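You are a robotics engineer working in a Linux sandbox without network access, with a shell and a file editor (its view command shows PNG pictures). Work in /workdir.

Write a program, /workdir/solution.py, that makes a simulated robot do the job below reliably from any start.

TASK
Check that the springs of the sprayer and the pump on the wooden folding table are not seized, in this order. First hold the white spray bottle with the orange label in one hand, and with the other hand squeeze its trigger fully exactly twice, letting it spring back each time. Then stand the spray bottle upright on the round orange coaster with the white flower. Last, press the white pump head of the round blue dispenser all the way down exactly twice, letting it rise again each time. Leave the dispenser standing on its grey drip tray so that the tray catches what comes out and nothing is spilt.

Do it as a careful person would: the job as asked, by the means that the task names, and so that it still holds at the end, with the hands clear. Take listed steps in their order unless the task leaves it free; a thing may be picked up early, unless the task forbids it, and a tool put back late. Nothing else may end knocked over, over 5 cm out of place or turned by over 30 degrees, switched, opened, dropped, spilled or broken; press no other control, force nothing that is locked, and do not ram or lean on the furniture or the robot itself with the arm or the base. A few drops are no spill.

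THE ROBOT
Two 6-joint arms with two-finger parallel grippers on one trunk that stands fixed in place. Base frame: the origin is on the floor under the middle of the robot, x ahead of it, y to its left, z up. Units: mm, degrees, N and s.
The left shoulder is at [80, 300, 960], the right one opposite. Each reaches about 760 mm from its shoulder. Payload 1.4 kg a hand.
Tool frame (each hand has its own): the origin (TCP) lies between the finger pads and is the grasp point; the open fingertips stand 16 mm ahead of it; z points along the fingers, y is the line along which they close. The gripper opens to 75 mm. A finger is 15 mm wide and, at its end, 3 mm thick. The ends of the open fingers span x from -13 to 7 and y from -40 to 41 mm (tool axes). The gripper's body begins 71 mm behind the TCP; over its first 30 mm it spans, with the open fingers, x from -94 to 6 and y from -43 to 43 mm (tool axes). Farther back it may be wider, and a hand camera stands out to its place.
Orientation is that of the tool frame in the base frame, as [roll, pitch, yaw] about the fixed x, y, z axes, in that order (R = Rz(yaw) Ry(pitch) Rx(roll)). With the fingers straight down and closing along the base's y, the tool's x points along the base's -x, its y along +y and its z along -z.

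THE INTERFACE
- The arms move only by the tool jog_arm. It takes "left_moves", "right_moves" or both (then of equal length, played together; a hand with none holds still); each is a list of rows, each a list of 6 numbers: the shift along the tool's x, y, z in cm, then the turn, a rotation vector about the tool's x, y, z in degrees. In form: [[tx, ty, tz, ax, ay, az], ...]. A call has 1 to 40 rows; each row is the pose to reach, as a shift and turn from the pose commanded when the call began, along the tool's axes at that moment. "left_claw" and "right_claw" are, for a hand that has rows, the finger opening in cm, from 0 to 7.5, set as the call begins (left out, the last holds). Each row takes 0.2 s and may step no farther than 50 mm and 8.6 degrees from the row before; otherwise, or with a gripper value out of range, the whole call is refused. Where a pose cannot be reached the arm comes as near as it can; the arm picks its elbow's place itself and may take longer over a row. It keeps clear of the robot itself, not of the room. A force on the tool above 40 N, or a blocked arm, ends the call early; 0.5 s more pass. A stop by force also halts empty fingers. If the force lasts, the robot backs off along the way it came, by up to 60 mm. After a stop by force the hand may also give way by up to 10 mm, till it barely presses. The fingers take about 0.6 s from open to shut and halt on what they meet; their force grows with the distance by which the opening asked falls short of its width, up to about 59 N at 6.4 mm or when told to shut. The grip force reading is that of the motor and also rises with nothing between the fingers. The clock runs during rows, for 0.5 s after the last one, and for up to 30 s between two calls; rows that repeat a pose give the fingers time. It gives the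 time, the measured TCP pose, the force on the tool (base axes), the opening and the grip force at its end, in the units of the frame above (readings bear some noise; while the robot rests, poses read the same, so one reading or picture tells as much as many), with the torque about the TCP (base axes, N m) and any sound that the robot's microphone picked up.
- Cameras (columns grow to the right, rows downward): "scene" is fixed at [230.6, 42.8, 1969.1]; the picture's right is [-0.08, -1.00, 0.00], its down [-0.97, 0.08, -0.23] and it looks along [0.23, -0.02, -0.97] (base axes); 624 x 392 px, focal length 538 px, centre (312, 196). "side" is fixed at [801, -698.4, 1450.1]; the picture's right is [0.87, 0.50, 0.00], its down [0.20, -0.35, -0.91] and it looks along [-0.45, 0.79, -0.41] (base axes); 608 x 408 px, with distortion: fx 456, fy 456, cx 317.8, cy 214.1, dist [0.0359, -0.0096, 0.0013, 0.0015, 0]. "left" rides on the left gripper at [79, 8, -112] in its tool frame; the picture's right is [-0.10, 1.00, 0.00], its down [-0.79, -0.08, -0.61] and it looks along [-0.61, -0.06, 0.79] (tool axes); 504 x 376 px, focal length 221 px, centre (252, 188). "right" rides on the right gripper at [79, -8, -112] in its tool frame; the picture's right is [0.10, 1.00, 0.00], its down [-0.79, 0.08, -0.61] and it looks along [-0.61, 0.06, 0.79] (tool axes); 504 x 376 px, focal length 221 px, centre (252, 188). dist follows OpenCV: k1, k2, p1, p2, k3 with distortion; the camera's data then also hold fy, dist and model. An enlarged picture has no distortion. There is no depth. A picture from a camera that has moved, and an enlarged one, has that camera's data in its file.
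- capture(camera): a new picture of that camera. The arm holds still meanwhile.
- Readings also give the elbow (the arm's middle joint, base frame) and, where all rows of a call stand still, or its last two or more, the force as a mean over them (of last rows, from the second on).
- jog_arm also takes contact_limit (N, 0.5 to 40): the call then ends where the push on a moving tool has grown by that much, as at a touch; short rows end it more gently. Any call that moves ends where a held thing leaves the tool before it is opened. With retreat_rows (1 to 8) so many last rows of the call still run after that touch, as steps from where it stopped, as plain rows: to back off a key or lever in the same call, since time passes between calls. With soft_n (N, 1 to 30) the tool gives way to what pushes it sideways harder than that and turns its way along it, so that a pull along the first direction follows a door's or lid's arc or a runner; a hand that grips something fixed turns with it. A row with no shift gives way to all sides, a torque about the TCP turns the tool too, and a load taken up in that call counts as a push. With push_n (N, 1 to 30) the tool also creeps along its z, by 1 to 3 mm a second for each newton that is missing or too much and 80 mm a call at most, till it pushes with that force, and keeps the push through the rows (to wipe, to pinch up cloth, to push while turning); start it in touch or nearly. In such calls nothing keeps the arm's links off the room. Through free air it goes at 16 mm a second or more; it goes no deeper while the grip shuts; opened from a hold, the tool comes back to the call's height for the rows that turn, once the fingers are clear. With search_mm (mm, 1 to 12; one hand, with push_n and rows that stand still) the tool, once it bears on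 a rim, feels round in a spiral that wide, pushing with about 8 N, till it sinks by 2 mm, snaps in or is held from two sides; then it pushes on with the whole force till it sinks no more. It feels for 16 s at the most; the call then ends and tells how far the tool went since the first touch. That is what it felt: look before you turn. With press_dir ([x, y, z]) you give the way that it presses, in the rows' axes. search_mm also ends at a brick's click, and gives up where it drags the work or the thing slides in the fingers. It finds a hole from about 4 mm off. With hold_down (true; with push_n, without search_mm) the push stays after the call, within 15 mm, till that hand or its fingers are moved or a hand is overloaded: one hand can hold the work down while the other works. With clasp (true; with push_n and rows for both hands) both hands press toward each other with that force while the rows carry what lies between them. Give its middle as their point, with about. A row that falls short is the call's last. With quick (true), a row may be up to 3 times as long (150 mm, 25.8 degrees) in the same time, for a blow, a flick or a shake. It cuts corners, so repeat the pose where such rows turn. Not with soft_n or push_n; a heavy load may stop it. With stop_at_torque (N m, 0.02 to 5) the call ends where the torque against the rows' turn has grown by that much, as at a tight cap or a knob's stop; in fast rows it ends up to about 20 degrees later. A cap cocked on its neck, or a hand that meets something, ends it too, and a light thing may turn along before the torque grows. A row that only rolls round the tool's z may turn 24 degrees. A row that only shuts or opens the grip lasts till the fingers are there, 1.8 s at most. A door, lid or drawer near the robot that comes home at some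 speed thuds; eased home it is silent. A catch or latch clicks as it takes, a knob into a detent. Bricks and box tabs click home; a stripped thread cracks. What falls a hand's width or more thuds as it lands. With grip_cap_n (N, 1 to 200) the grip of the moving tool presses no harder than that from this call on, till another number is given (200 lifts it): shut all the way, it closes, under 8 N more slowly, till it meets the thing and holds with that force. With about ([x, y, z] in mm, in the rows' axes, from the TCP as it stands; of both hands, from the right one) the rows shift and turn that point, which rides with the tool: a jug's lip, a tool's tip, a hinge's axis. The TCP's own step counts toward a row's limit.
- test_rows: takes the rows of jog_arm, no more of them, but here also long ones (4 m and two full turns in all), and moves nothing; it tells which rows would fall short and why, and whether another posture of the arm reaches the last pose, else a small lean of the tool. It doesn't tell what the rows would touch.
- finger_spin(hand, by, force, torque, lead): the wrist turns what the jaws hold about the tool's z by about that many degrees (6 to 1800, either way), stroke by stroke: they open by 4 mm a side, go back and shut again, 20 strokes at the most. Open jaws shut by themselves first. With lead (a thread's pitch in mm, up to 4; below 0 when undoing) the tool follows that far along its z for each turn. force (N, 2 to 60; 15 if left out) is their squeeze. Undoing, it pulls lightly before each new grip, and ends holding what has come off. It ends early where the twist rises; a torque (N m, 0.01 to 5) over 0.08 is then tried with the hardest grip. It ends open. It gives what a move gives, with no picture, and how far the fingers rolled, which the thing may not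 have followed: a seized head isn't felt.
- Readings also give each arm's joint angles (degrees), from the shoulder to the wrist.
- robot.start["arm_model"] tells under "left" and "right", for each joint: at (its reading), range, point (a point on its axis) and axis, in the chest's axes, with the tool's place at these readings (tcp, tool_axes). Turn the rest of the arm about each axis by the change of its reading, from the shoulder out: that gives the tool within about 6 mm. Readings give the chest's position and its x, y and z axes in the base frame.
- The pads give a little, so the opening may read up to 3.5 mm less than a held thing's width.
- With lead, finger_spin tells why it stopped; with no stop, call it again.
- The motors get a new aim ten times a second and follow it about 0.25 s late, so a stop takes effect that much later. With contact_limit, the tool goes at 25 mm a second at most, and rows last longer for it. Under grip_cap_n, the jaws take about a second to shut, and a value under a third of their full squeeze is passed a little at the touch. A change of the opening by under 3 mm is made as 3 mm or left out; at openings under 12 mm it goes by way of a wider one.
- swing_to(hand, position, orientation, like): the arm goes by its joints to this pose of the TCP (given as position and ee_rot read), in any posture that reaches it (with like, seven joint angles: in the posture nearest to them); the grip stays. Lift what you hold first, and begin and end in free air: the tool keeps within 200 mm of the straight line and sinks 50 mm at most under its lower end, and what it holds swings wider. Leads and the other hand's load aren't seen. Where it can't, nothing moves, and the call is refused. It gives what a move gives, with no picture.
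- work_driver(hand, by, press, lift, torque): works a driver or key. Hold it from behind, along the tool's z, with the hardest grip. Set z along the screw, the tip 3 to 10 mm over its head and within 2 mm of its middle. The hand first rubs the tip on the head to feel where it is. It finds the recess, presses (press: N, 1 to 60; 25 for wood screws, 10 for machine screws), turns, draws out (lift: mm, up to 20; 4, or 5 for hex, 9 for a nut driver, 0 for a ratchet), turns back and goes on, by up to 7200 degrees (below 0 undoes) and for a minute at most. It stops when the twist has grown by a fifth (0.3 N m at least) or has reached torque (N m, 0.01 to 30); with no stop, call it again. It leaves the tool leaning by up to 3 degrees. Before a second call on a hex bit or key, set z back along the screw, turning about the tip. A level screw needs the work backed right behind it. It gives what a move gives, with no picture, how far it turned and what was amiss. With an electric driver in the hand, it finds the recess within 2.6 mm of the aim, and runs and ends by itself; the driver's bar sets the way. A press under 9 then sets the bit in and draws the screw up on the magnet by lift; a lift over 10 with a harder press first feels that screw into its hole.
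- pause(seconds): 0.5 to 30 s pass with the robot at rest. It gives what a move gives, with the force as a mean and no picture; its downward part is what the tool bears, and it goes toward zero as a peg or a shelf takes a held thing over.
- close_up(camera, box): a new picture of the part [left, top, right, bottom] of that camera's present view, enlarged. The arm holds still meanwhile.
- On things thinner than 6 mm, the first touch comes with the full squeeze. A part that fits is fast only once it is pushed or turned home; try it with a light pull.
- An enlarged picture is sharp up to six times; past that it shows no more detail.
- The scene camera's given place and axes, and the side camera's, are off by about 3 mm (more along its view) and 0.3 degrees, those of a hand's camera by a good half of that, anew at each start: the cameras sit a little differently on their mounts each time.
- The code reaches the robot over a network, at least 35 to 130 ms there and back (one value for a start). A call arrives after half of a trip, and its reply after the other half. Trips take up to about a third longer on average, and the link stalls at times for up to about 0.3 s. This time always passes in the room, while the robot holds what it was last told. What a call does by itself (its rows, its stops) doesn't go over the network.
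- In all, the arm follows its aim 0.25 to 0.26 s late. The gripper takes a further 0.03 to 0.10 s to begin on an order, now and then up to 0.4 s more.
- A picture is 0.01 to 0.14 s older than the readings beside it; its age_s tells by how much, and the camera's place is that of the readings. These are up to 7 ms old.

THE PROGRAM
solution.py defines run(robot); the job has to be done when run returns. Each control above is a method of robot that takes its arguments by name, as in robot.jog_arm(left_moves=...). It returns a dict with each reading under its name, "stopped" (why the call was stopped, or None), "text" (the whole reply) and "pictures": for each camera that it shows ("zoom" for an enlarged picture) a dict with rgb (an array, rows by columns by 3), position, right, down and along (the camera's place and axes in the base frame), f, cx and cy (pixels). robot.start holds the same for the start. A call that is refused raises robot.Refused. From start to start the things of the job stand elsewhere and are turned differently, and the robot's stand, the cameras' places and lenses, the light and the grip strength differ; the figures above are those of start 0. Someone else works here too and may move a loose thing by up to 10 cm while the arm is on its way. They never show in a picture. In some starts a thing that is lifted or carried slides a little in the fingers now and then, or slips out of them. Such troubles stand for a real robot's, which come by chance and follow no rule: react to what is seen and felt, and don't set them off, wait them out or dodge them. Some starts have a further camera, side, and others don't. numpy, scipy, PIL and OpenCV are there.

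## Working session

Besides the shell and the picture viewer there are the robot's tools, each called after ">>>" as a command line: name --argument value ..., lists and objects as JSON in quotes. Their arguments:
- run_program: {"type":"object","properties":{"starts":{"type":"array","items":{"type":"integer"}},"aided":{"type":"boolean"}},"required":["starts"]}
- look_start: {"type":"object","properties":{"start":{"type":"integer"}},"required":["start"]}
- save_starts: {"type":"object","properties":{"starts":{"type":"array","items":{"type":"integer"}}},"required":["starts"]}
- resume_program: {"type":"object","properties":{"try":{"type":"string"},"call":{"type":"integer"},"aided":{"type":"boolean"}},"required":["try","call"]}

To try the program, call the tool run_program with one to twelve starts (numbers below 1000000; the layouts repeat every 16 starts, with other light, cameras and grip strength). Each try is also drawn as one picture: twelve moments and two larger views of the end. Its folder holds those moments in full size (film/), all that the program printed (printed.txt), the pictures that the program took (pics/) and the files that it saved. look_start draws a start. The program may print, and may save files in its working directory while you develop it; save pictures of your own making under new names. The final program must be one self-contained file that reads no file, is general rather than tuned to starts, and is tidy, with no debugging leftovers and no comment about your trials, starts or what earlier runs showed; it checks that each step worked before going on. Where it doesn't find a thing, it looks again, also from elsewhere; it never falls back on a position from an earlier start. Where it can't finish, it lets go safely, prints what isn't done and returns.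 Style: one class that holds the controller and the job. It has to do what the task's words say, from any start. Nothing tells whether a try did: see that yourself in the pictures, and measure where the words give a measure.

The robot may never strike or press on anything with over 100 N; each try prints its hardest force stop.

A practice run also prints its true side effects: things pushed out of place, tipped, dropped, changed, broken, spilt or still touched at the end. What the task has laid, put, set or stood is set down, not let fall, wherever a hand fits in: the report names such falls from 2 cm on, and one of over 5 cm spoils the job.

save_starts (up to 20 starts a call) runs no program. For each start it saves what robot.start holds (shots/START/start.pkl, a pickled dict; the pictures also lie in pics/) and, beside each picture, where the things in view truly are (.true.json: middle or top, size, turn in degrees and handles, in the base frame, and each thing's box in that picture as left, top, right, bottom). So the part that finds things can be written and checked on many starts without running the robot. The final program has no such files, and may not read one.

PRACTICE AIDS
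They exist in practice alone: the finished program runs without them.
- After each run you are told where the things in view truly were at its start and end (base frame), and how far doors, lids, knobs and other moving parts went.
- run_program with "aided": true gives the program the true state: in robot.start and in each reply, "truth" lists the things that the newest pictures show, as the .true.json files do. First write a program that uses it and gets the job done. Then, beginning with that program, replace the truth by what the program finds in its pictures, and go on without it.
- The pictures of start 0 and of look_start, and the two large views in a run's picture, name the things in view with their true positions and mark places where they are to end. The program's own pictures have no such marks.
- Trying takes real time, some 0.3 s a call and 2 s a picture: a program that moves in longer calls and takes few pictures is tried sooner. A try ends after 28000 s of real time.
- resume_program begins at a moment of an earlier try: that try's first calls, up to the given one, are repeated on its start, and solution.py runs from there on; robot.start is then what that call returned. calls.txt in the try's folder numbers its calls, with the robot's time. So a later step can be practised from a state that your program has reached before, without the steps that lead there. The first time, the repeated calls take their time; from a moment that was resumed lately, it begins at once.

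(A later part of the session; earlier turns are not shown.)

```bash
cd /workdir && sed -n 420,900p src/b_job.py
```

```text
            tool, slopes = self.forward(hand, self.joints[hand] + self.error[hand][:6])
            slopes[3:] += np.radians(np.cross(slopes[:3].T, pose[0] - tool[0])).T
            ways = -np.c_[slopes, np.eye(6)[:, 3:]] * sigma
            fits = [fit(self.corrected(hand, picture, covers), shape, pose, ways, far) for far in (False, True)]
            _, met, gone = max(fits, key=lambda found: found[1])
            self.error[hand] = self.error[hand] + sigma * gone
        if met < 0.5:
            self.error[hand] = before
            raise RuntimeError(f"the {hand} hand does not see what it is going to")
        return self.corrected(hand, picture)

    def enter(self, hand, shape, pose, lane):
        """Goes from the middle of a lane to its end, and tries again if the hand misses that."""
        for _ in range(3):
            self.creep(hand, lane[1], lane[2])
            if gap(self.pose(hand), lane[2])[0] < 5:
                return
            self.creep(hand, lane[2], lane[1])
            self.sight(hand, shape, pose)
        raise RuntimeError(f"the {hand} hand does not get to its place")

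    def withdraw(self, hand):
        """Backs an empty hand straight away from what it is at, and takes it home."""
        start = self.pose(hand)
        if self.room(hand, [start], self.things, -7) < 25:
            self.move(hand, shifted(start, 4 * UP - 95 * level(self.heading(hand))), speed=15, force=0)
        self.travel(hand, HOME[hand])

    # ------------------------------------------------------------ the bottle

    def held(self):
        return chain(self.pose("right"), self.load)

    def upright(self, place, heading):
        """The held bottle's pose, upright at a place, when the hand has this heading."""
        return place, turn((heading - self.heading("right") + heading_of(self.held()[1][:, 0])) * UP)

    def carry(self, pose, within=None, speed=20.0, force=None):
        self.move("right", chain(pose, invert(self.load)), within, speed, force)

    def has_slipped(self):
        """Whether the fingers are empty, or the arm has sprung up as it does without the bottle's weight."""
        return self.width("right") < 20 or self.pose("right")[0][2] > TABLE + self.grip[0][2] + 80

    def look_in_hand(self):
        """Sees how the bottle now sits in the right hand, where it may have slid down."""
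        picture, fits = self.picture("right"), []
        for slide, pitch in ((0, 1.5), (10, 4), (26, 4), (42, 4), (60, 4)):
            guess = shifted(chain(self.pose("right"), invert(self.grip)), -slide * UP)
            ways = freedom((2.5, pitch, 2.5), (5, 2.5, 5), guess, self.pose("right"))
            pose, met, _ = fit(self.corrected("right", picture), BOTTLE, guess, ways, True)
            fits.append((met - (0.04 if slide else 0), pose))
            if met > 0.72:
                break
        met, pose = max(fits, key=lambda found: found[0])
        if met < 0.5 or self.has_slipped():
            raise RuntimeError("the bottle is not in the right hand as it was")
        self.things["bottle"], self.load = pose, chain(invert(self.pose("right")), pose)
        if invert(self.load)[0][2] > 78:
            raise RuntimeError("the bottle has slid far down in the fingers")
        return picture

    def lift(self):
        """Brings the bottle upright to the height at which it travels."""
        pose = self.upright(np.r_[self.held()[0][:2], TABLE + CARRY], self.heading("right"))
        self.carry(pose, force=max(7, self.borne("right")))
        if self.held()[0][2] < pose[0][2] - 5:
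            self.carry(pose)

    def bring(self, goal):
        """Carries the bottle in short stretches; if it has slid down, which eases the arm, lifts it again."""
        start = self.held()
        count = int(gap(start, goal)[0] / 45) + 1
        for part in np.arange(1, count + 1) / count:
            place, rotation = between(start, goal, part)
            self.carry((np.r_[place[:2], goal[0][2]], rotation))
            if self.held()[0][2] > goal[0][2] + 11:
                self.look_in_hand()
                self.lift()

    def reach_bottle(self, lane):
        """Takes the open right hand to the end of a lane."""
        pose = self.things["bottle"]
        self.fingers("right", OPEN)
        self.travel("right", lane[0])
        self.confirm("bottle")
        self.sight("right", BOTTLE, pose, wide=True)
        self.move("right", lane[1], speed=15)
        self.sight("right", BOTTLE, pose)
        self.enter("right", BOTTLE, pose, lane)

    def grasp(self, force):
        if not 48 < self.fingers("right", 0, grip_cap_n=force) < 64:
            raise RuntimeError("the right hand missed the bottle")

    def pick_up(self):
        self.grasp(50)
        self.grip = chain(invert(self.things["bottle"]), self.pose("right"))
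        self.load = invert(self.grip)
        self.lift()

    def set_down(self, pose):
        """Lowers the bottle, hands its weight over and lets go."""
        self.carry(pose, speed=8)
        weight = self.borne("right")
        for part in (0.65, 0.3, 0):
            self.carry((np.r_[pose[0][:2], self.held()[0][2]], pose[1]), force=part * weight)
        self.things["bottle"] = np.r_[self.held()[0][:2], pose[0][2]], pose[1]
        self.let_go()

    def let_go(self):
        """Opens the right hand; if it has ridden up the bottle, lowers it, lest the trigger hook on its palm."""
        self.load = None
        self.fingers("right", OPEN)
        grip = chain(self.things["bottle"], self.grip)
        if self.pose("right")[0][2] > grip[0][2] + 8:
            self.creep("right", self.pose("right"), grip)

    def park(self):
        """Stands the bottle down where it is, but never half on the coaster."""
        place, coaster = np.r_[self.held()[0][:2], TABLE], self.things["coaster"][0]
        if self.borne("right") < 6:  # the table bears part of it, so it has slid down
            self.load = chain(invert(self.pose("right")), (place, self.held()[1]))
        if np.linalg.norm(place - coaster) < 90:
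            self.lift()
            place = coaster + 5 * UP
            self.carry(self.upright(place + CARRY * UP, self.heading("right")))
        self.set_down(self.upright(place, self.heading("right")))

    def turn_bottle(self, start, slant):
        """Turns the bottle where it stands, by its near end, so that its body can be gripped."""
        way, foot = np.sign(slant), self.things["bottle"][0]
        if abs(slant) > 28:  # a grip would squeeze it out, so one finger pushes
            axes = turn(self.heading("right") * UP)
            touch, end = (shifted(start, axes @ (ahead, -way * aside, 0)) for ahead, aside in ((9, 9), (-5, 47)))
            self.creep("right", start, touch)
            self.creep("right", touch, end)
        else:
            self.grasp(20)
            grip, rotation = self.pose("right"), turn((slant + 15 * way) * UP)
            self.creep("right", grip, chain((foot - rotation @ foot, rotation), grip))

    def present_bottle(self):
        """Holds the bottle where the left hand can get at its trigger; gives that hand's heading."""
        for place in self.places():
            for heading in (55, 45, 65, 35, 75, 25):
                pose = self.upright(place + CARRY * UP, heading)
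                if (self.room("right", [chain(pose, invert(self.load))], margin=8) > 25
                        and self.room("left", self.trigger_lane(pose, heading - 90), margin=10) > 35):
                    self.bring(pose)
                    self.look_in_hand()
                    if gap(self.held(), pose)[0] > 7:
                        self.carry(pose, 7)
                    return heading - 90
        raise RuntimeError("there is no place where both hands reach the bottle")

    def trigger_pull(self, pose):
        """By how many degrees the left camera sees the trigger pulled."""
        picture = self.sight("left", BOTTLE_BODY, pose)
        picture["covers"].append((BOTTLE_BODY, pose))
        pivot = chain(pose, (TRIGGER_PIVOT, np.eye(3)))
        halfway = chain(pivot, chain((np.zeros(3), turn([0, -10, 0])), (-TRIGGER_PIVOT, np.eye(3))))
        return 10 - 10 * fit(picture, TRIGGER, halfway, freedom((0, 10, 0), (0, 0, 0), halfway, pivot), True)[2][0]

    def squeeze(self, pose):
        """Pinches the trigger against the collar, with the hand following it halfway, and lets it go."""
        follow = 5 * pose[1][:, 0]
        width = self.fingers("left", 0, follow, grip_cap_n=42)
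        self.fingers("left", OPEN, -follow)
        if not 36 < width < 56:
            raise RuntimeError("the trigger was not pulled all the way")
        self.squeezes += 1

    def reach_round(self, heading, start, goal):
        """Creeps in unless that pushes the right hand; tells whether trigger and collar are between the fingers."""
        rest = self.reading("right")
        for part in np.linspace(0, 1, 6)[1:]:
            self.glide("left", between(start, goal, part), 5, None)
            if gap(self.reading("right"), rest)[0] > 3:
                return False
        try:
            self.sight("left", BOTTLE_BODY, self.held())
        except RuntimeError:
            return False
        off = placed(invert(self.trigger_lane(self.held(), heading)[-1]), self.pose("left")[0])
        return (abs(off) < (9, 6, 7)).all()

    def work_trigger(self):
        heading = self.present_bottle()
        self.look_in_hand()
        if self.knuckle() > 192:
            raise RuntimeError("the right hand holds the bottle too high up")
        lane = self.trigger_lane(self.held(), heading)
        self.fingers("left", OPEN)
        self.travel("left", lane[0])
        self.sight("left", BOTTLE, self.held(), wide=True)
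        self.move("left", lane[1], speed=15)
        self.sight("left", BOTTLE, self.held())
        self.creep("left", lane[1], lane[2])
        heights = [0, 4, 7, -3, 2, 5]
        while heights:
            self.look_in_hand()
            pose = self.held()
            lane = self.trigger_lane(pose, heading, heights[0])
            if self.trigger_pull(pose) > 6:
                raise RuntimeError("the trigger has not sprung back")
            if self.squeezes == 2:
                self.move("left", lane[0], speed=15)
                self.travel("left", HOME["left"])
                return
            if self.knuckle() > 194:
                break
            self.move("left", lane[2], 2, speed=5)
            if self.reach_round(heading, lane[2], lane[3]):
                self.squeeze(pose)
                self.creep("left", lane[3], lane[2])
            else:
                heights.pop(0)
                self.move("left", lane[2], speed=5, force=0)
        raise RuntimeError("the left fingers do not get round the trigger")

    def see_coaster(self):
        """Where the coaster is now; if the arm hides it, looks again with the hand turned about the bottle."""
        pose, aside = self.locate("coaster", self.fixed), self.upright(self.held()[0], 0)
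        if pose is None and self.room("right", [self.pose("right"), chain(aside, invert(self.load))], margin=6) > 15:
            self.bring(aside)
            pose = self.locate("coaster", self.fixed)
        self.things["coaster"] = pose or self.things["coaster"]
        return self.things["coaster"]

    def stand_bottle(self):
        """Brings the bottle over the coaster, following that if it has gone elsewhere, and sets it down."""
        self.lift()
        coaster = self.see_coaster()
        for _ in range(3):
            goal = self.upright(coaster[0] + 5 * UP, heading_of(coaster[0] - self.arms["right"]["points"][0]))
            self.bring(shifted(goal, CARRY * UP))
            picture = self.look_in_hand()
            try:
                self.confirm("coaster")
            except RuntimeError:
                coaster = self.things["coaster"]
                continue
            with suppress(RuntimeError):  # seen at so flat an angle, the felt may only glare
                self.sight("right", COASTER, coaster, False, picture, [(BOTTLE, self.held()), (BOTTLE, goal)])
            self.carry(shifted(goal, 12 * UP), 5)
            self.set_down(goal)
            return

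    def on_coaster(self):
        return "coaster" in self.things and gap(self.things["bottle"], self.things["coaster"])[0] < 20

    def approach(self):
        """The most nearly straight lane to the bottle's body, with room to spare if there is any, and its slant."""
        for margin, room in ((7, 20), (0.5, 3)):
            for slant in sorted(range(-48, 49, 4), key=abs):
                lane = self.body_lane(self.things["bottle"], margin, room, slant)
                if lane:
                    return lane, slant
        raise RuntimeError("the bottle cannot be reached")

    def work_bottle(self):
        lane, slant = self.approach()
        self.reach_bottle(lane)
        if slant:
            self.turn_bottle(lane[-1], slant)
            return
        self.pick_up()
        self.look_in_hand()
        if self.squeezes < 2:
            self.work_trigger()
        self.stand_bottle()

    # ------------------------------------------------------------ the pump

    def slide_dispenser(self, pose):
        """Nudges the dispenser a little harder each time, till it has slid far enough or leaves the line of the rims.

        Where no camera can watch it, the hand's own advance tells how far it has gone."""
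        camera, seen = next(((name, found) for name in self.fixed
                             for found in [self.measure("dispenser", pose, name)] if found), (None, None))
        first, command, tips = seen, self.command["left"], []
        lead = self.give("left", self.joints["left"], -pose[1][:, 0])
        self.eased = True
        self.jog("left", np.linspace(command, command + 2 * lead, 4)[1:])
        for force in np.arange(4, 11, 0.25):
            self.jog("left", command + np.outer((force, force - 2), lead))
            tips.append(self.reading("left")[0])
            seen = seen and self.measure("dispenser", seen, camera)
            gone = placed(invert(first), seen[0])[:2] if seen else ((tips[-1] - tips[0]) @ pose[1][:, 0], 0)
            if (np.abs(gone) > (7.5, 0.4)).any():
                break
        self.jog("left", np.linspace(self.command["left"], command, 6)[1:])

    def ease_back(self):
        """The spout ends above the tray's rim: slides the dispenser a little back so that it is over the tray."""
        pose = self.things["dispenser"]
        lane = self.foot_lane(pose)
        if lane is None:
            self.eased = True
            return
        self.error["left"] = np.r_[self.error["left"][:6], 0, 0, 0]
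        self.fingers("left", 0)
        self.travel("left", lane[0])
        self.confirm("dispenser")
        self.sight("left", DISPENSER_ON_TRAY, pose, wide=True)
        self.move("left", lane[1], speed=15)
        self.sight("left", DISPENSER_ON_TRAY, pose)
        self.enter("left", DISPENSER_ON_TRAY, pose, lane)
        self.creep("left", lane[2], shifted(lane[2], -8 * pose[1][:, 0]))
        self.slide_dispenser(pose)
        self.creep("left", shifted(lane[2], 3 * UP), lane[1])
        self.move("left", lane[0])

    def head_is_up(self, pose):
        picture = self.sight("left", DISPENSER, pose)
        up, down = (fit(picture, PUMP_HEAD, shifted(pose, -depth * UP), freedom((0, 0, 1.5), (1, 1, 1)))[1]
                    for depth in (0, PUMP_STROKE))
        return up > min(0.6, down)

    def pump_depth(self, pose):
        """How far below the top of the risen head the left camera sees the fingertips."""
        unloaded = self.error["left"]
        self.sight("left", DISPENSER_BODY, pose, wide=True)
        height = placed(self.pose("left"), FINGERTIP)[2]
        self.error["left"] = unloaded
        return pose[0][2] + PUMP_TOP - height

    def press(self, pose, above):
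        """Presses the head down, sees that it is at the bottom and lets it rise."""
        bottom = shifted(above, -36 * UP)
        most = min(26, self.strength(self.joints["left"]))
        self.relax("left")
        self.move("left", shifted(above, -13 * UP), speed=4, force=0)
        self.presses += 1
        try:
            self.move("left", bottom, speed=30, force=-min(19.5, most))
            depth = self.pump_depth(pose)
            if depth < PUMP_STROKE - 2:
                self.move("left", bottom, force=-most)
                depth = self.pump_depth(pose)
        finally:
            self.move("left", shifted(above, 5 * UP), force=0)
        if not PUMP_STROKE - 6 < depth < PUMP_STROKE + 10:
            self.presses -= 1
            raise RuntimeError("the pump head has not gone all the way down")

    def work_pump(self):
        pose = self.things["dispenser"]
        self.error["left"] = np.r_[self.error["left"][:6], 0, 0, 0]
        lane = self.pump_lane(pose)
        self.fingers("left", 0)
        self.travel("left", lane[0])
        self.confirm("dispenser")
        self.sight("left", DISPENSER, pose, wide=True)
        while True:
            self.move("left", lane[1], speed=15)
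            if not self.head_is_up(pose):
                raise RuntimeError("the pump head has not risen")
            if self.presses == 2:
                break
            self.enter("left", DISPENSER, pose, lane)
            self.press(pose, lane[2])
        self.move("left", lane[0])

    # ------------------------------------------------------------ the whole job

    def clear_hands(self):
        """Stands down what is still held and takes both hands home."""
        if self.load is not None and self.has_slipped():
            self.things["bottle"] = self.upright(np.r_[self.pose("right")[0][:2], TABLE], self.heading("right"))
            self.load = None
        for hand in HOME:
            if hand == "right" and self.load is not None:
                self.park()
            if gap(self.pose(hand), HOME[hand])[0] > 40:
                if hand == "right" and self.width(hand) < 10 * OPEN - 3:
                    self.fingers(hand, OPEN)
                self.withdraw(hand)

    def undone(self):
        parts = {"squeezing the trigger twice": self.squeezes == 2,
                 "standing the bottle on the coaster": self.stood,
                 "pressing the pump twice": self.presses == 2}
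        return [part for part, done in parts.items() if not done]

    def work(self):
        """Looks at the table with the hands clear and does the next step; tells whether there was one."""
        self.clear_hands()
        self.stood = False
        self.find("bottle")
        if self.on_coaster():  # the bottle may hide it
            self.things["coaster"] = self.locate("coaster", self.fixed) or self.things["coaster"]
        else:
            self.find("coaster")
        self.stood = self.on_coaster()
        self.find("dispenser")
        if self.squeezes < 2 or not self.stood:
            self.work_bottle()
        elif not self.eased:
            self.ease_back()
        elif self.presses < 2:
            self.work_pump()
        else:
            return False
        return True

    def run(self):
        troubles = RuntimeError, self.robot.Refused
        for hand in HOME:
            with suppress(*troubles):
                self.move(hand, shifted(self.pose(hand), (-10, 0, 110)), speed=40)
                self.move(hand, HOME[hand], speed=45)
        with suppress(*troubles):
            self.align_cameras()
        for _ in range(STEPS):
            try:
                if not self.work():
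                    print("The job is done.")
                    return
            except troubles as trouble:
                print(f"Trying again: {trouble}.")
        with suppress(*troubles):
            self.clear_hands()
        print("Not done:", ", ".join(self.undone()) or "the last check")


def run(robot):
    Job(robot).run()
```

>>> run_program --starts '[52000,52001,52002,52003,52004,52005,52006,52007,52008,52009]'

```text
start 52000: the program ran to its end; ended at 236 s after 231 calls; force stops 0; side effects: none; picture: runs/048_start52000/film.png
truly, at the start (base frame, mm): stain spray middle [613.0, -52.0, 1015.0], turned 73.0 degrees; stain spray trigger middle [602.0, -87.0, 1105.0], turned to -0.0 degrees (shut 0.0, open 20.0); orange felt coaster with transfer middle [433.0, -88.0, 882.0], turned -79.0 degrees; detergent pump middle [570.0, 189.0, 1076.0], slid to -0.0 (shut 0.0, open 18.0); odds and ends tray middle [570.0, 187.0, 895.0], turned 90.0 degrees; detergent dispenser middle [570.0, 212.0, 980.0], turned 0.0 degrees; blue washcloth middle [493.0, -552.0, 883.0], its own corners [[386.0, -455.0, 883.0], [394.0, -653.0, 883.0], [593.0, -645.0, 884.0], [585.0, -448.0, 884.0]], 100% lying open; stain kit drawer middle [597.0, 410.0, 750.0], slid to 0.0 (shut 0.0, open 336.0); kitchen scale tare button middle [664.0, -273.0, 899.0], slid to -0.0 (shut 0.0, open 2.0); spare pacs drawer middle [597.0, -470.0, 750.0], slid to 0.0 (shut 0.0, open 336.0); stain brush middle [670.0, 352.0, 897.0], turned -80.0 degrees; sponge middle [670.0, 482.0, 896.0]; sock drawer middle [597.0, -30.0, 750.0], slid to -0.0 (shut 0.0, open 336.0)
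truly, at the end (base frame, mm): stain spray middle [432.0, -91.0, 1020.0], turned 31.0 degrees; stain spray trigger middle [400.0, -110.0, 1110.0], turned to -0.0 degrees (shut 0.0, open 20.0); orange felt coaster with transfer middle [433.0, -88.0, 882.0], turned -79.0 degrees; detergent pump middle [569.0, 198.0, 1076.0], slid to -0.0 (shut 0.0, open 18.0); detergent dispenser middle [570.0, 221.0, 980.0], turned -2.0 degrees; blue washcloth middle [493.0, -552.0, 883.0], its own corners [[386.0, -455.0, 883.0], [394.0, -653.0, 883.0], [593.0, -645.0, 884.0], [585.0, -448.0, 884.0]], 100% lying open; odds and ends tray middle [570.0, 188.0, 895.0], turned 90.0 degrees; stain brush middle [670.0, 352.0, 897.0], turned -80.0 degrees; kitchen scale tare button middle [664.0, -273.0, 899.0], slid to -0.0 (shut 0.0, open 2.0); sponge middle [670.0, 482.0, 896.0]
truly, parts that move: stain spray trigger turns from 0 (shut) to 20 (open) degrees: -0 at the start, -0 to 20 on the way, -0 at the end; detergent pump slides from 0 (shut) to 18 (open) mm: -0 at the start, -0 to 18 on the way, -0 at the end; stain kit drawer slides from 0 (shut) to 336 (open) mm: 0 at the start, 0 to 0 on the way, 0 at the end; kitchen scale tare button slides from 0 (shut) to 2 (open) mm: -0 at the start, -0 to -0 on the way, -0 at the end; spare pacs drawer slides from 0 (shut) to 336 (open) mm: 0 at the start, 0 to 0 on the way, 0 at the end; sock drawer slides from 0 (shut) to 336 (open) mm: -0 at the start, -0 to -0 on the way, -0 at the end; clothes peg leg turns from 0 (shut) to 22 (open) degrees: -0 at the start, -0 to -0 on the way, -0 at the end; clothes peg leg turns from 0 (shut) to 22 (open) degrees: -0 at the start, -0 to -0 on the way, -0 at the end
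Trying again: the right hand holds the bottle too high up.
The job is done.

start 52001: the program ran to its end; ended at 250 s after 216 calls; force stops 0; side effects: none; picture: runs/048_start52001/film.png
truly, at the start (base frame, mm): stain spray middle [634.0, -95.0, 1015.0], turned 94.0 degrees; stain spray trigger middle [637.0, -132.0, 1105.0], turned to -0.0 degrees (shut 0.0, open 20.0); orange felt coaster with transfer middle [491.0, -368.0, 882.0], turned -165.0 degrees; detergent pump middle [620.0, 144.0, 1076.0], slid to -0.0 (shut 0.0, open 18.0); detergent dispenser middle [620.0, 167.0, 980.0], turned 0.0 degrees; odds and ends tray middle [620.0, 142.0, 895.0], turned 90.0 degrees; stain kit drawer middle [647.0, 360.0, 750.0], slid to 0.0 (shut 0.0, open 336.0); kitchen scale tare button middle [714.0, -318.0, 899.0], slid to -0.0 (shut 0.0, open 2.0); stain brush middle [720.0, 307.0, 897.0], turned -80.0 degrees; blue washcloth middle [543.0, -602.0, 883.0], its own corners [[436.0, -505.0, 883.0], [444.0, -703.0, 883.0], [643.0, -695.0, 884.0], [635.0, -498.0, 884.0]], 100% lying open; sponge middle [720.0, 437.0, 896.0]; sock drawer middle [647.0, -80.0, 750.0], slid to -0.0 (shut 0.0, open 336.0); spare pacs drawer middle [647.0, -520.0, 750.0], slid to 0.0 (shut 0.0, open 336.0); kitchen scale middle [800.0, -263.0, 889.0], turned -90.0 degrees; brass door key middle [835.0, 345.0, 881.0], turned -70.0 degrees
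truly, at the end (base frame, mm): stain spray middle [494.0, -369.0, 1020.0], turned -10.0 degrees; stain spray trigger middle [458.0, -363.0, 1110.0], turned to -0.0 degrees (shut 0.0, open 20.0); orange felt coaster with transfer middle [491.0, -368.0, 882.0], turned -165.0 degrees; detergent pump middle [620.0, 152.0, 1076.0], slid to -0.0 (shut 0.0, open 18.0); detergent dispenser middle [620.0, 175.0, 980.0], turned 0.0 degrees; blue washcloth middle [543.0, -602.0, 883.0], its own corners [[436.0, -505.0, 883.0], [444.0, -703.0, 883.0], [643.0, -695.0, 884.0], [635.0, -498.0, 884.0]], 100% lying open; odds and ends tray middle [620.0, 143.0, 895.0], turned 90.0 degrees; kitchen scale tare button middle [714.0, -318.0, 899.0], slid to -0.0 (shut 0.0, open 2.0); stain brush middle [720.0, 307.0, 897.0], turned -80.0 degrees
truly, parts that move: stain spray trigger turns from 0 (shut) to 20 (open) degrees: -0 at the start, -0 to 20 on the way, -0 at the end; detergent pump slides from 0 (shut) to 18 (open) mm: -0 at the start, -0 to 18 on the way, -0 at the end; stain kit drawer slides from 0 (shut) to 336 (open) mm: 0 at the start, 0 to 0 on the way, 0 at the end; kitchen scale tare button slides from 0 (shut) to 2 (open) mm: -0 at the start, -0 to -0 on the way, -0 at the end; sock drawer slides from 0 (shut) to 336 (open) mm: -0 at the start, -0 to -0 on the way, -0 at the end; spare pacs drawer slides from 0 (shut) to 336 (open) mm: 0 at the start, 0 to 0 on the way, 0 at the end; clothes peg leg turns from 0 (shut) to 22 (open) degrees: -0 at the start, -0 to -0 on the way, -0 at the end; clothes peg leg turns from 0 (shut) to 22 (open) degrees: -0 at the start, -0 to -0 on the way, -0 at the end
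The job is done.

start 52002: the program ran to its end; ended at 201 s after 196 calls; force stops 0; side effects: none; picture: runs/048_start52002/film.png
truly, at the start (base frame, mm): stain spray middle [637.0, -140.0, 1015.0], turned 51.0 degrees; stain spray trigger middle [614.0, -168.0, 1105.0], turned to -0.0 degrees (shut 0.0, open 20.0); orange felt coaster with transfer middle [627.0, -390.0, 882.0], turned 11.0 degrees; detergent pump middle [670.0, 101.0, 1076.0], slid to -0.0 (shut 0.0, open 18.0); stain kit drawer middle [697.0, 360.0, 750.0], slid to 0.0 (shut 0.0, open 336.0); detergent dispenser middle [670.0, 124.0, 980.0], turned 0.0 degrees; odds and ends tray middle [670.0, 99.0, 895.0], turned 90.0 degrees; blue washcloth middle [593.0, -602.0, 883.0], its own corners [[486.0, -505.0, 883.0], [494.0, -703.0, 883.0], [693.0, -695.0, 884.0], [685.0, -498.0, 884.0]], 100% lying open; kitchen scale tare button middle [764.0, -361.0, 899.0], slid to -0.0 (shut 0.0, open 2.0); stain brush middle [770.0, 264.0, 897.0], turned -80.0 degrees; sponge middle [770.0, 394.0, 896.0]; sock drawer middle [697.0, -80.0, 750.0], slid to -0.0 (shut 0.0, open 336.0); spare pacs drawer middle [697.0, -520.0, 750.0], slid to 0.0 (shut 0.0, open 336.0)
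truly, at the end (base frame, mm): stain spray middle [627.0, -389.0, 1020.0], turned -8.0 degrees; stain spray trigger middle [590.0, -383.0, 1110.0], turned to -0.0 degrees (shut 0.0, open 20.0); orange felt coaster with transfer middle [627.0, -390.0, 882.0], turned 11.0 degrees; detergent pump middle [669.0, 111.0, 1076.0], slid to -0.0 (shut 0.0, open 18.0); detergent dispenser middle [670.0, 133.0, 980.0], turned -2.0 degrees; blue washcloth middle [593.0, -602.0, 883.0], its own corners [[486.0, -505.0, 883.0], [494.0, -703.0, 883.0], [693.0, -695.0, 884.0], [685.0, -498.0, 884.0]], 100% lying open
truly, parts that move: stain spray trigger turns from 0 (shut) to 20 (open) degrees: -0 at the start, -0 to 20 on the way, -0 at the end; detergent pump slides from 0 (shut) to 18 (open) mm: -0 at the start, -0 to 18 on the way, -0 at the end; stain kit drawer slides from 0 (shut) to 336 (open) mm: 0 at the start, 0 to 0 on the way, 0 at the end; kitchen scale tare button slides from 0 (shut) to 2 (open) mm: -0 at the start, -0 to -0 on the way, -0 at the end; sock drawer slides from 0 (shut) to 336 (open) mm: -0 at the start, -0 to -0 on the way, -0 at the end; spare pacs drawer slides from 0 (shut) to 336 (open) mm: 0 at the start, 0 to 0 on the way, 0 at the end; clothes peg leg turns from 0 (shut) to 22 (open) degrees: -0 at the start, -0 to -0 on the way, -0 at the end; clothes peg leg turns from 0 (shut) to 22 (open) degrees: -0 at the start, -0 to -0 on the way, -0 at the end
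The job is done.

start 52003: the program ran to its end; ended at 220 s after 206 calls; force stops 0; side effects: none; picture: runs/048_start52003/film.png
truly, at the start (base frame, mm): stain spray middle [570.0, -65.0, 1015.0], turned -135.0 degrees; stain spray trigger middle [596.0, -39.0, 1105.0], turned to -0.0 degrees (shut 0.0, open 20.0); orange felt coaster with transfer middle [565.0, -371.0, 882.0], turned 35.0 degrees; detergent pump middle [620.0, 117.0, 1076.0], slid to -0.0 (shut 0.0, open 18.0); detergent dispenser middle [620.0, 140.0, 980.0], turned 0.0 degrees; odds and ends tray middle [620.0, 115.0, 895.0], turned 90.0 degrees; stain kit drawer middle [647.0, 360.0, 750.0], slid to 0.0 (shut 0.0, open 336.0); kitchen scale tare button middle [714.0, -345.0, 899.0], slid to -0.0 (shut 0.0, open 2.0); stain brush middle [720.0, 280.0, 897.0], turned -80.0 degrees; blue washcloth middle [543.0, -602.0, 883.0], its own corners [[436.0, -505.0, 883.0], [444.0, -703.0, 883.0], [643.0, -695.0, 884.0], [635.0, -498.0, 884.0]], 100% lying open; sponge middle [720.0, 410.0, 896.0]; sock drawer middle [647.0, -80.0, 750.0], slid to -0.0 (shut 0.0, open 336.0); spare pacs drawer middle [647.0, -520.0, 750.0], slid to 0.0 (shut 0.0, open 336.0); kitchen scale middle [800.0, -290.0, 889.0], turned -90.0 degrees; brass door key middle [835.0, 345.0, 881.0], turned -70.0 degrees
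truly, at the end (base frame, mm): stain spray middle [571.0, -372.0, 1020.0], turned 172.0 degrees; stain spray trigger middle [608.0, -378.0, 1110.0], turned to -0.0 degrees (shut 0.0, open 20.0); orange felt coaster with transfer middle [565.0, -371.0, 882.0], turned 35.0 degrees; detergent pump middle [620.0, 128.0, 1076.0], slid to -0.0 (shut 0.0, open 18.0); detergent dispenser middle [620.0, 151.0, 980.0], turned 0.0 degrees; blue washcloth middle [543.0, -602.0, 883.0], its own corners [[436.0, -505.0, 883.0], [444.0, -703.0, 883.0], [643.0, -695.0, 884.0], [635.0, -498.0, 884.0]], 100% lying open; odds and ends tray middle [620.0, 116.0, 895.0], turned 90.0 degrees; kitchen scale tare button middle [714.0, -345.0, 899.0], slid to -0.0 (shut 0.0, open 2.0); stain brush middle [720.0, 280.0, 897.0], turned -80.0 degrees; sponge middle [720.0, 410.0, 896.0]
truly, parts that move: stain spray trigger turns from 0 (shut) to 20 (open) degrees: -0 at the start, -0 to 20 on the way, -0 at the end; detergent pump slides from 0 (shut) to 18 (open) mm: -0 at the start, -0 to 18 on the way, -0 at the end; stain kit drawer slides from 0 (shut) to 336 (open) mm: 0 at the start, 0 to 0 on the way, 0 at the end; kitchen scale tare button slides from 0 (shut) to 2 (open) mm: -0 at the start, -0 to -0 on the way, -0 at the end; sock drawer slides from 0 (shut) to 336 (open) mm: -0 at the start, -0 to -0 on the way, -0 at the end; spare pacs drawer slides from 0 (shut) to 336 (open) mm: 0 at the start, 0 to 0 on the way, 0 at the end; clothes peg leg turns from 0 (shut) to 22 (open) degrees: -0 at the start, -0 to -0 on the way, -0 at the end; clothes peg leg turns from 0 (shut) to 22 (open) degrees: -0 at the start, -0 to -0 on the way, -0 at the end
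The job is done.

start 52004: the program ran to its end; ended at 252 s after 239 calls; force stops 0; side effects: none; picture: runs/048_start52004/film.png
truly, at the start (base frame, mm): stain spray middle [535.0, -32.0, 1015.0], turned -141.0 degrees; stain spray trigger middle [563.0, -9.0, 1105.0], turned to -0.0 degrees (shut 0.0, open 20.0); orange felt coaster with transfer middle [525.0, -232.0, 882.0], turned -29.0 degrees; detergent pump middle [620.0, 205.0, 1076.0], slid to -0.0 (shut 0.0, open 18.0); odds and ends tray middle [620.0, 203.0, 895.0], turned 90.0 degrees; detergent dispenser middle [620.0, 228.0, 980.0], turned 0.0 degrees; stain kit drawer middle [647.0, 360.0, 750.0], slid to 0.0 (shut 0.0, open 336.0); kitchen scale tare button middle [714.0, -257.0, 899.0], slid to -0.0 (shut 0.0, open 2.0); stain brush middle [720.0, 368.0, 897.0], turned -80.0 degrees; blue washcloth middle [543.0, -602.0, 883.0], its own corners [[436.0, -505.0, 883.0], [444.0, -703.0, 883.0], [643.0, -695.0, 884.0], [635.0, -498.0, 884.0]], 100% lying open; spare pacs drawer middle [647.0, -520.0, 750.0], slid to 0.0 (shut 0.0, open 336.0); sock drawer middle [647.0, -80.0, 750.0], slid to -0.0 (shut 0.0, open 336.0); sponge middle [720.0, 498.0, 896.0]; kitchen scale middle [800.0, -202.0, 889.0], turned -90.0 degrees; brass door key middle [835.0, 345.0, 881.0], turned -70.0 degrees
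truly, at the end (base frame, mm): stain spray middle [532.0, -232.0, 1020.0], turned -170.0 degrees; stain spray trigger middle [568.0, -225.0, 1110.0], turned to -0.0 degrees (shut 0.0, open 20.0); orange felt coaster with transfer middle [525.0, -232.0, 882.0], turned -29.0 degrees; detergent pump middle [620.0, 214.0, 1076.0], slid to -0.0 (shut 0.0, open 18.0); detergent dispenser middle [620.0, 236.0, 980.0], turned -1.0 degrees; odds and ends tray middle [620.0, 204.0, 895.0], turned 90.0 degrees; blue washcloth middle [543.0, -602.0, 883.0], its own corners [[436.0, -505.0, 883.0], [444.0, -703.0, 883.0], [643.0, -695.0, 884.0], [635.0, -498.0, 884.0]], 100% lying open; stain brush middle [720.0, 368.0, 897.0], turned -80.0 degrees
truly, parts that move: stain spray trigger turns from 0 (shut) to 20 (open) degrees: -0 at the start, -0 to 20 on the way, -0 at the end; detergent pump slides from 0 (shut) to 18 (open) mm: -0 at the start, -0 to 18 on the way, -0 at the end; stain kit drawer slides from 0 (shut) to 336 (open) mm: 0 at the start, 0 to 0 on the way, 0 at the end; kitchen scale tare button slides from 0 (shut) to 2 (open) mm: -0 at the start, -0 to -0 on the way, -0 at the end; spare pacs drawer slides from 0 (shut) to 336 (open) mm: 0 at the start, 0 to 0 on the way, 0 at the end; sock drawer slides from 0 (shut) to 336 (open) mm: -0 at the start, -0 to -0 on the way, -0 at the end
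Trying again: the bottle has slid far down in the fingers.
The job is done.

start 52005: the program ran to its end; ended at 200 s after 193 calls; force stops 0; side effects: none; picture: runs/048_start52005/film.png
truly, at the start (base frame, mm): stain spray middle [537.0, 22.0, 1015.0], turned 6.0 degrees; stain spray trigger middle [500.0, 18.0, 1105.0], turned to -0.0 degrees (shut 0.0, open 20.0); orange felt coaster with transfer middle [457.0, -80.0, 882.0], turned 177.0 degrees; detergent pump middle [559.0, 177.0, 1076.0], slid to -0.0 (shut 0.0, open 18.0); odds and ends tray middle [559.0, 175.0, 895.0], turned 90.0 degrees; detergent dispenser middle [559.0, 200.0, 980.0], turned 0.0 degrees; kitchen scale tare button middle [653.0, -285.0, 899.0], slid to -0.0 (shut 0.0, open 2.0); stain brush middle [659.0, 340.0, 897.0], turned -80.0 degrees; stain kit drawer middle [647.0, 360.0, 750.0], slid to 0.0 (shut 0.0, open 336.0); sponge middle [659.0, 470.0, 896.0]; blue washcloth middle [543.0, -602.0, 883.0], its own corners [[436.0, -505.0, 883.0], [444.0, -703.0, 883.0], [643.0, -695.0, 884.0], [635.0, -498.0, 884.0]], 100% lying open; kitchen scale middle [739.0, -230.0, 889.0], turned -90.0 degrees; spare pacs drawer middle [647.0, -520.0, 750.0], slid to 0.0 (shut 0.0, open 336.0); sock drawer middle [647.0, -80.0, 750.0], slid to -0.0 (shut 0.0, open 336.0); dosing cup middle [769.0, 510.0, 910.0], turned -90.0 degrees; brass door key middle [835.0, 345.0, 881.0], turned -70.0 degrees
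truly, at the end (base frame, mm): stain spray middle [453.0, -86.0, 1020.0], turned 29.0 degrees; stain spray trigger middle [421.0, -105.0, 1110.0], turned to -0.0 degrees (shut 0.0, open 20.0); orange felt coaster with transfer middle [457.0, -80.0, 882.0], turned 177.0 degrees; detergent pump middle [558.0, 186.0, 1076.0], slid to -0.0 (shut 0.0, open 18.0); detergent dispenser middle [559.0, 209.0, 980.0], turned -1.0 degrees; odds and ends tray middle [559.0, 176.0, 895.0], turned 90.0 degrees; stain brush middle [659.0, 340.0, 897.0], turned -80.0 degrees; kitchen scale tare button middle [653.0, -285.0, 899.0], slid to -0.0 (shut 0.0, open 2.0); blue washcloth middle [543.0, -602.0, 883.0], its own corners [[436.0, -505.0, 883.0], [444.0, -703.0, 883.0], [643.0, -695.0, 884.0], [635.0, -498.0, 884.0]], 100% lying open; sponge middle [659.0, 470.0, 896.0]
truly, parts that move: stain spray trigger turns from 0 (shut) to 20 (open) degrees: -0 at the start, -0 to 20 on the way, -0 at the end; detergent pump slides from 0 (shut) to 18 (open) mm: -0 at the start, -0 to 18 on the way, -0 at the end; kitchen scale tare button slides from 0 (shut) to 2 (open) mm: -0 at the start, -0 to -0 on the way, -0 at the end; stain kit drawer slides from 0 (shut) to 336 (open) mm: 0 at the start, 0 to 0 on the way, 0 at the end; spare pacs drawer slides from 0 (shut) to 336 (open) mm: 0 at the start, 0 to 0 on the way, 0 at the end; sock drawer slides from 0 (shut) to 336 (open) mm: -0 at the start, -0 to -0 on the way, -0 at the end; clothes peg leg turns from 0 (shut) to 22 (open) degrees: -0 at the start, -0 to -0 on the way, -0 at the end; clothes peg leg turns from 0 (shut) to 22 (open) degrees: -0 at the start, -0 to -0 on the way, -0 at the end
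The job is done.

start 52006: the program ran to its end; ended at 206 s after 184 calls; force stops 0; side effects: none; picture: runs/048_start52006/film.png
truly, at the start (base frame, mm): stain spray middle [610.0, -32.0, 1015.0], turned 7.0 degrees; stain spray trigger middle [573.0, -37.0, 1105.0], turned to -0.0 degrees (shut 0.0, open 20.0); orange felt coaster with transfer middle [554.0, -250.0, 882.0], turned 105.0 degrees; detergent pump middle [563.0, 127.0, 1076.0], slid to -0.0 (shut 0.0, open 18.0); detergent dispenser middle [563.0, 150.0, 980.0], turned 0.0 degrees; odds and ends tray middle [563.0, 125.0, 895.0], turned 90.0 degrees; kitchen scale tare button middle [657.0, -335.0, 899.0], slid to -0.0 (shut 0.0, open 2.0); stain brush middle [663.0, 290.0, 897.0], turned -80.0 degrees; stain kit drawer middle [647.0, 310.0, 750.0], slid to 0.0 (shut 0.0, open 336.0); sponge middle [663.0, 420.0, 896.0]; sock drawer middle [647.0, -130.0, 750.0], slid to -0.0 (shut 0.0, open 336.0); kitchen scale middle [743.0, -280.0, 889.0], turned -90.0 degrees; blue washcloth middle [543.0, -652.0, 883.0], its own corners [[436.0, -555.0, 883.0], [444.0, -753.0, 883.0], [643.0, -745.0, 884.0], [635.0, -548.0, 884.0]], 100% lying open; spare pacs drawer middle [647.0, -570.0, 750.0], slid to 0.0 (shut 0.0, open 336.0); dosing cup middle [773.0, 460.0, 910.0], turned -90.0 degrees; brass door key middle [835.0, 295.0, 881.0], turned -70.0 degrees
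truly, at the end (base frame, mm): stain spray middle [555.0, -249.0, 1020.0], turned 7.0 degrees; stain spray trigger middle [519.0, -253.0, 1110.0], turned to -0.0 degrees (shut 0.0, open 20.0); orange felt coaster with transfer middle [554.0, -250.0, 882.0], turned 105.0 degrees; detergent pump middle [563.0, 136.0, 1076.0], slid to -0.0 (shut 0.0, open 18.0); detergent dispenser middle [563.0, 159.0, 980.0], turned 0.0 degrees; kitchen scale tare button middle [657.0, -335.0, 899.0], slid to -0.0 (shut 0.0, open 2.0); odds and ends tray middle [563.0, 126.0, 895.0], turned 90.0 degrees; stain brush middle [663.0, 290.0, 897.0], turned -80.0 degrees; sponge middle [663.0, 420.0, 896.0]; blue washcloth middle [543.0, -652.0, 883.0], its own corners [[436.0, -555.0, 883.0], [444.0, -753.0, 883.0], [643.0, -745.0, 884.0], [635.0, -548.0, 884.0]], 100% lying open
truly, parts that move: stain spray trigger turns from 0 (shut) to 20 (open) degrees: -0 at the start, -0 to 20 on the way, -0 at the end; detergent pump slides from 0 (shut) to 18 (open) mm: -0 at the start, -0 to 18 on the way, -0 at the end; kitchen scale tare button slides from 0 (shut) to 2 (open) mm: -0 at the start, -0 to -0 on the way, -0 at the end; stain kit drawer slides from 0 (shut) to 336 (open) mm: 0 at the start, 0 to 0 on the way, 0 at the end; sock drawer slides from 0 (shut) to 336 (open) mm: -0 at the start, -0 to -0 on the way, -0 at the end; spare pacs drawer slides from 0 (shut) to 336 (open) mm: 0 at the start, 0 to 0 on the way, 0 at the end; clothes peg leg turns from 0 (shut) to 22 (open) degrees: -0 at the start, -0 to -0 on the way, -0 at the end; clothes peg leg turns from 0 (shut) to 22 (open) degrees: -0 at the start, -0 to -0 on the way, -0 at the end
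The job is done.

start 52007: the program ran to its end; ended at 201 s after 185 calls; force stops 0; side effects: none; picture: runs/048_start52007/film.png
truly, at the start (base frame, mm): stain spray middle [508.0, -79.0, 1015.0], turned 3.0 degrees; stain spray trigger middle [471.0, -81.0, 1105.0], turned to -0.0 degrees (shut 0.0, open 20.0); orange felt coaster with transfer middle [444.0, -324.0, 882.0], turned -112.0 degrees; detergent pump middle [537.0, 177.0, 1076.0], slid to -0.0 (shut 0.0, open 18.0); odds and ends tray middle [537.0, 175.0, 895.0], turned 90.0 degrees; detergent dispenser middle [537.0, 200.0, 980.0], turned 0.0 degrees; kitchen scale tare button middle [631.0, -285.0, 899.0], slid to -0.0 (shut 0.0, open 2.0); stain kit drawer middle [597.0, 360.0, 750.0], slid to 0.0 (shut 0.0, open 336.0); stain brush middle [637.0, 340.0, 897.0], turned -80.0 degrees; blue washcloth middle [493.0, -602.0, 883.0], its own corners [[386.0, -505.0, 883.0], [394.0, -703.0, 883.0], [593.0, -695.0, 884.0], [585.0, -498.0, 884.0]], 100% lying open; sponge middle [637.0, 470.0, 896.0]; spare pacs drawer middle [597.0, -520.0, 750.0], slid to 0.0 (shut 0.0, open 336.0); sock drawer middle [597.0, -80.0, 750.0], slid to -0.0 (shut 0.0, open 336.0); kitchen scale middle [717.0, -230.0, 889.0], turned -90.0 degrees
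truly, at the end (base frame, mm): stain spray middle [445.0, -324.0, 1020.0], turned -3.0 degrees; stain spray trigger middle [408.0, -322.0, 1110.0], turned to -0.0 degrees (shut 0.0, open 20.0); orange felt coaster with transfer middle [444.0, -324.0, 882.0], turned -112.0 degrees; detergent pump middle [536.0, 187.0, 1076.0], slid to -0.0 (shut 0.0, open 18.0); detergent dispenser middle [537.0, 209.0, 980.0], turned -1.0 degrees; odds and ends tray middle [537.0, 176.0, 895.0], turned 90.0 degrees; kitchen scale tare button middle [631.0, -285.0, 899.0], slid to -0.0 (shut 0.0, open 2.0); stain brush middle [637.0, 340.0, 897.0], turned -80.0 degrees; blue washcloth middle [493.0, -602.0, 883.0], its own corners [[386.0, -505.0, 883.0], [394.0, -703.0, 883.0], [593.0, -695.0, 884.0], [585.0, -498.0, 884.0]], 100% lying open; sponge middle [637.0, 470.0, 896.0]
truly, parts that move: stain spray trigger turns from 0 (shut) to 20 (open) degrees: -0 at the start, -0 to 20 on the way, -0 at the end; detergent pump slides from 0 (shut) to 18 (open) mm: -0 at the start, -0 to 18 on the way, -0 at the end; kitchen scale tare button slides from 0 (shut) to 2 (open) mm: -0 at the start, -0 to -0 on the way, -0 at the end; stain kit drawer slides from 0 (shut) to 336 (open) mm: 0 at the start, 0 to 0 on the way, 0 at the end; spare pacs drawer slides from 0 (shut) to 336 (open) mm: 0 at the start, 0 to 0 on the way, 0 at the end; sock drawer slides from 0 (shut) to 336 (open) mm: -0 at the start, -0 to -0 on the way, -0 at the end; clothes peg leg turns from 0 (shut) to 22 (open) degrees: -0 at the start, -0 to -0 on the way, -0 at the end; clothes peg leg turns from 0 (shut) to 22 (open) degrees: -0 at the start, -0 to -0 on the way, -0 at the end
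The job is done.

start 52008: the program ran to its end; ended at 242 s after 219 calls; force stops 0; side effects: none; picture: runs/048_start52008/film.png
truly, at the start (base frame, mm): stain spray middle [638.0, 5.0, 1015.0], turned 135.0 degrees; stain spray trigger middle [663.0, -21.0, 1105.0], turned to -0.0 degrees (shut 0.0, open 20.0); orange felt coaster with transfer middle [585.0, -251.0, 882.0], turned -31.0 degrees; detergent pump middle [720.0, 217.0, 1076.0], slid to -0.0 (shut 0.0, open 18.0); blue washcloth middle [643.0, -502.0, 883.0], its own corners [[536.0, -405.0, 883.0], [544.0, -603.0, 883.0], [743.0, -595.0, 884.0], [735.0, -398.0, 884.0]], 100% lying open; odds and ends tray middle [720.0, 215.0, 895.0], turned 90.0 degrees; detergent dispenser middle [720.0, 240.0, 980.0], turned 0.0 degrees; spare pacs drawer middle [747.0, -420.0, 750.0], slid to 0.0 (shut 0.0, open 336.0); stain kit drawer middle [747.0, 460.0, 750.0], slid to 0.0 (shut 0.0, open 336.0); kitchen scale tare button middle [814.0, -245.0, 899.0], slid to -0.0 (shut 0.0, open 2.0); stain brush middle [820.0, 380.0, 897.0], turned -80.0 degrees
truly, at the end (base frame, mm): stain spray middle [589.0, -252.0, 1020.0], turned -172.0 degrees; stain spray trigger middle [626.0, -246.0, 1110.0], turned to -0.0 degrees (shut 0.0, open 20.0); orange felt coaster with transfer middle [585.0, -251.0, 882.0], turned -31.0 degrees; detergent pump middle [720.0, 226.0, 1076.0], slid to -0.0 (shut 0.0, open 18.0); detergent dispenser middle [720.0, 248.0, 980.0], turned -1.0 degrees; blue washcloth middle [643.0, -502.0, 883.0], its own corners [[536.0, -405.0, 883.0], [544.0, -603.0, 883.0], [743.0, -595.0, 884.0], [735.0, -398.0, 884.0]], 100% lying open
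truly, parts that move: stain spray trigger turns from 0 (shut) to 20 (open) degrees: -0 at the start, -0 to 20 on the way, -0 at the end; detergent pump slides from 0 (shut) to 18 (open) mm: -0 at the start, -0 to 18 on the way, -0 at the end; spare pacs drawer slides from 0 (shut) to 336 (open) mm: 0 at the start, 0 to 0 on the way, 0 at the end; stain kit drawer slides from 0 (shut) to 336 (open) mm: 0 at the start, 0 to 0 on the way, 0 at the end; kitchen scale tare button slides from 0 (shut) to 2 (open) mm: -0 at the start, -0 to -0 on the way, -0 at the end; sock drawer slides from 0 (shut) to 336 (open) mm: -0 at the start, -0 to -0 on the way, -0 at the end; clothes peg leg turns from 0 (shut) to 22 (open) degrees: -0 at the start, -0 to -0 on the way, -0 at the end
The job is done.

start 52009: the program ran to its end; ended at 206 s after 197 calls; force stops 0; side effects: none; picture: runs/048_start52009/film.png
truly, at the start (base frame, mm): stain spray middle [532.0, -30.0, 1015.0], turned -23.0 degrees; stain spray trigger middle [498.0, -16.0, 1105.0], turned to -0.0 degrees (shut 0.0, open 20.0); orange felt coaster with transfer middle [449.0, -251.0, 882.0], turned -65.0 degrees; detergent pump middle [570.0, 209.0, 1076.0], slid to -0.0 (shut 0.0, open 18.0); odds and ends tray middle [570.0, 207.0, 895.0], turned 90.0 degrees; detergent dispenser middle [570.0, 232.0, 980.0], turned 0.0 degrees; stain kit drawer middle [597.0, 360.0, 750.0], slid to 0.0 (shut 0.0, open 336.0); blue washcloth middle [493.0, -602.0, 883.0], its own corners [[386.0, -505.0, 883.0], [394.0, -703.0, 883.0], [593.0, -695.0, 884.0], [585.0, -498.0, 884.0]], 100% lying open; kitchen scale tare button middle [664.0, -253.0, 899.0], slid to -0.0 (shut 0.0, open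 2.0); stain brush middle [670.0, 372.0, 897.0], turned -80.0 degrees; spare pacs drawer middle [597.0, -520.0, 750.0], slid to 0.0 (shut 0.0, open 336.0); sock drawer middle [597.0, -80.0, 750.0], slid to -0.0 (shut 0.0, open 336.0); sponge middle [670.0, 502.0, 896.0]
truly, at the end (base frame, mm): stain spray middle [450.0, -251.0, 1020.0], turned 6.0 degrees; stain spray trigger middle [413.0, -255.0, 1110.0], turned to -0.0 degrees (shut 0.0, open 20.0); orange felt coaster with transfer middle [449.0, -251.0, 882.0], turned -65.0 degrees; detergent pump middle [569.0, 216.0, 1076.0], slid to -0.0 (shut 0.0, open 18.0); detergent dispenser middle [570.0, 238.0, 980.0], turned -2.0 degrees; odds and ends tray middle [570.0, 208.0, 895.0], turned 90.0 degrees; blue washcloth middle [493.0, -602.0, 883.0], its own corners [[386.0, -505.0, 883.0], [394.0, -703.0, 883.0], [593.0, -695.0, 884.0], [585.0, -498.0, 884.0]], 100% lying open; stain brush middle [670.0, 372.0, 897.0], turned -80.0 degrees; kitchen scale tare button middle [664.0, -253.0, 899.0], slid to -0.0 (shut 0.0, open 2.0); sponge middle [670.0, 502.0, 896.0]
truly, parts that move: stain spray trigger turns from 0 (shut) to 20 (open) degrees: -0 at the start, -0 to 20 on the way, -0 at the end; detergent pump slides from 0 (shut) to 18 (open) mm: -0 at the start, -0 to 18 on the way, -0 at the end; stain kit drawer slides from 0 (shut) to 336 (open) mm: 0 at the start, 0 to 0 on the way, 0 at the end; kitchen scale tare button slides from 0 (shut) to 2 (open) mm: -0 at the start, -0 to -0 on the way, -0 at the end; spare pacs drawer slides from 0 (shut) to 336 (open) mm: 0 at the start, 0 to 0 on the way, 0 at the end; sock drawer slides from 0 (shut) to 336 (open) mm: -0 at the start, -0 to -0 on the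 way, -0 at the end; clothes peg leg turns from 0 (shut) to 22 (open) degrees: -0 at the start, -0 to -0 on the way, -0 at the end; clothes peg leg turns from 0 (shut) to 22 (open) degrees: -0 at the start, -0 to -0 on the way, -0 at the end
The job is done.
```

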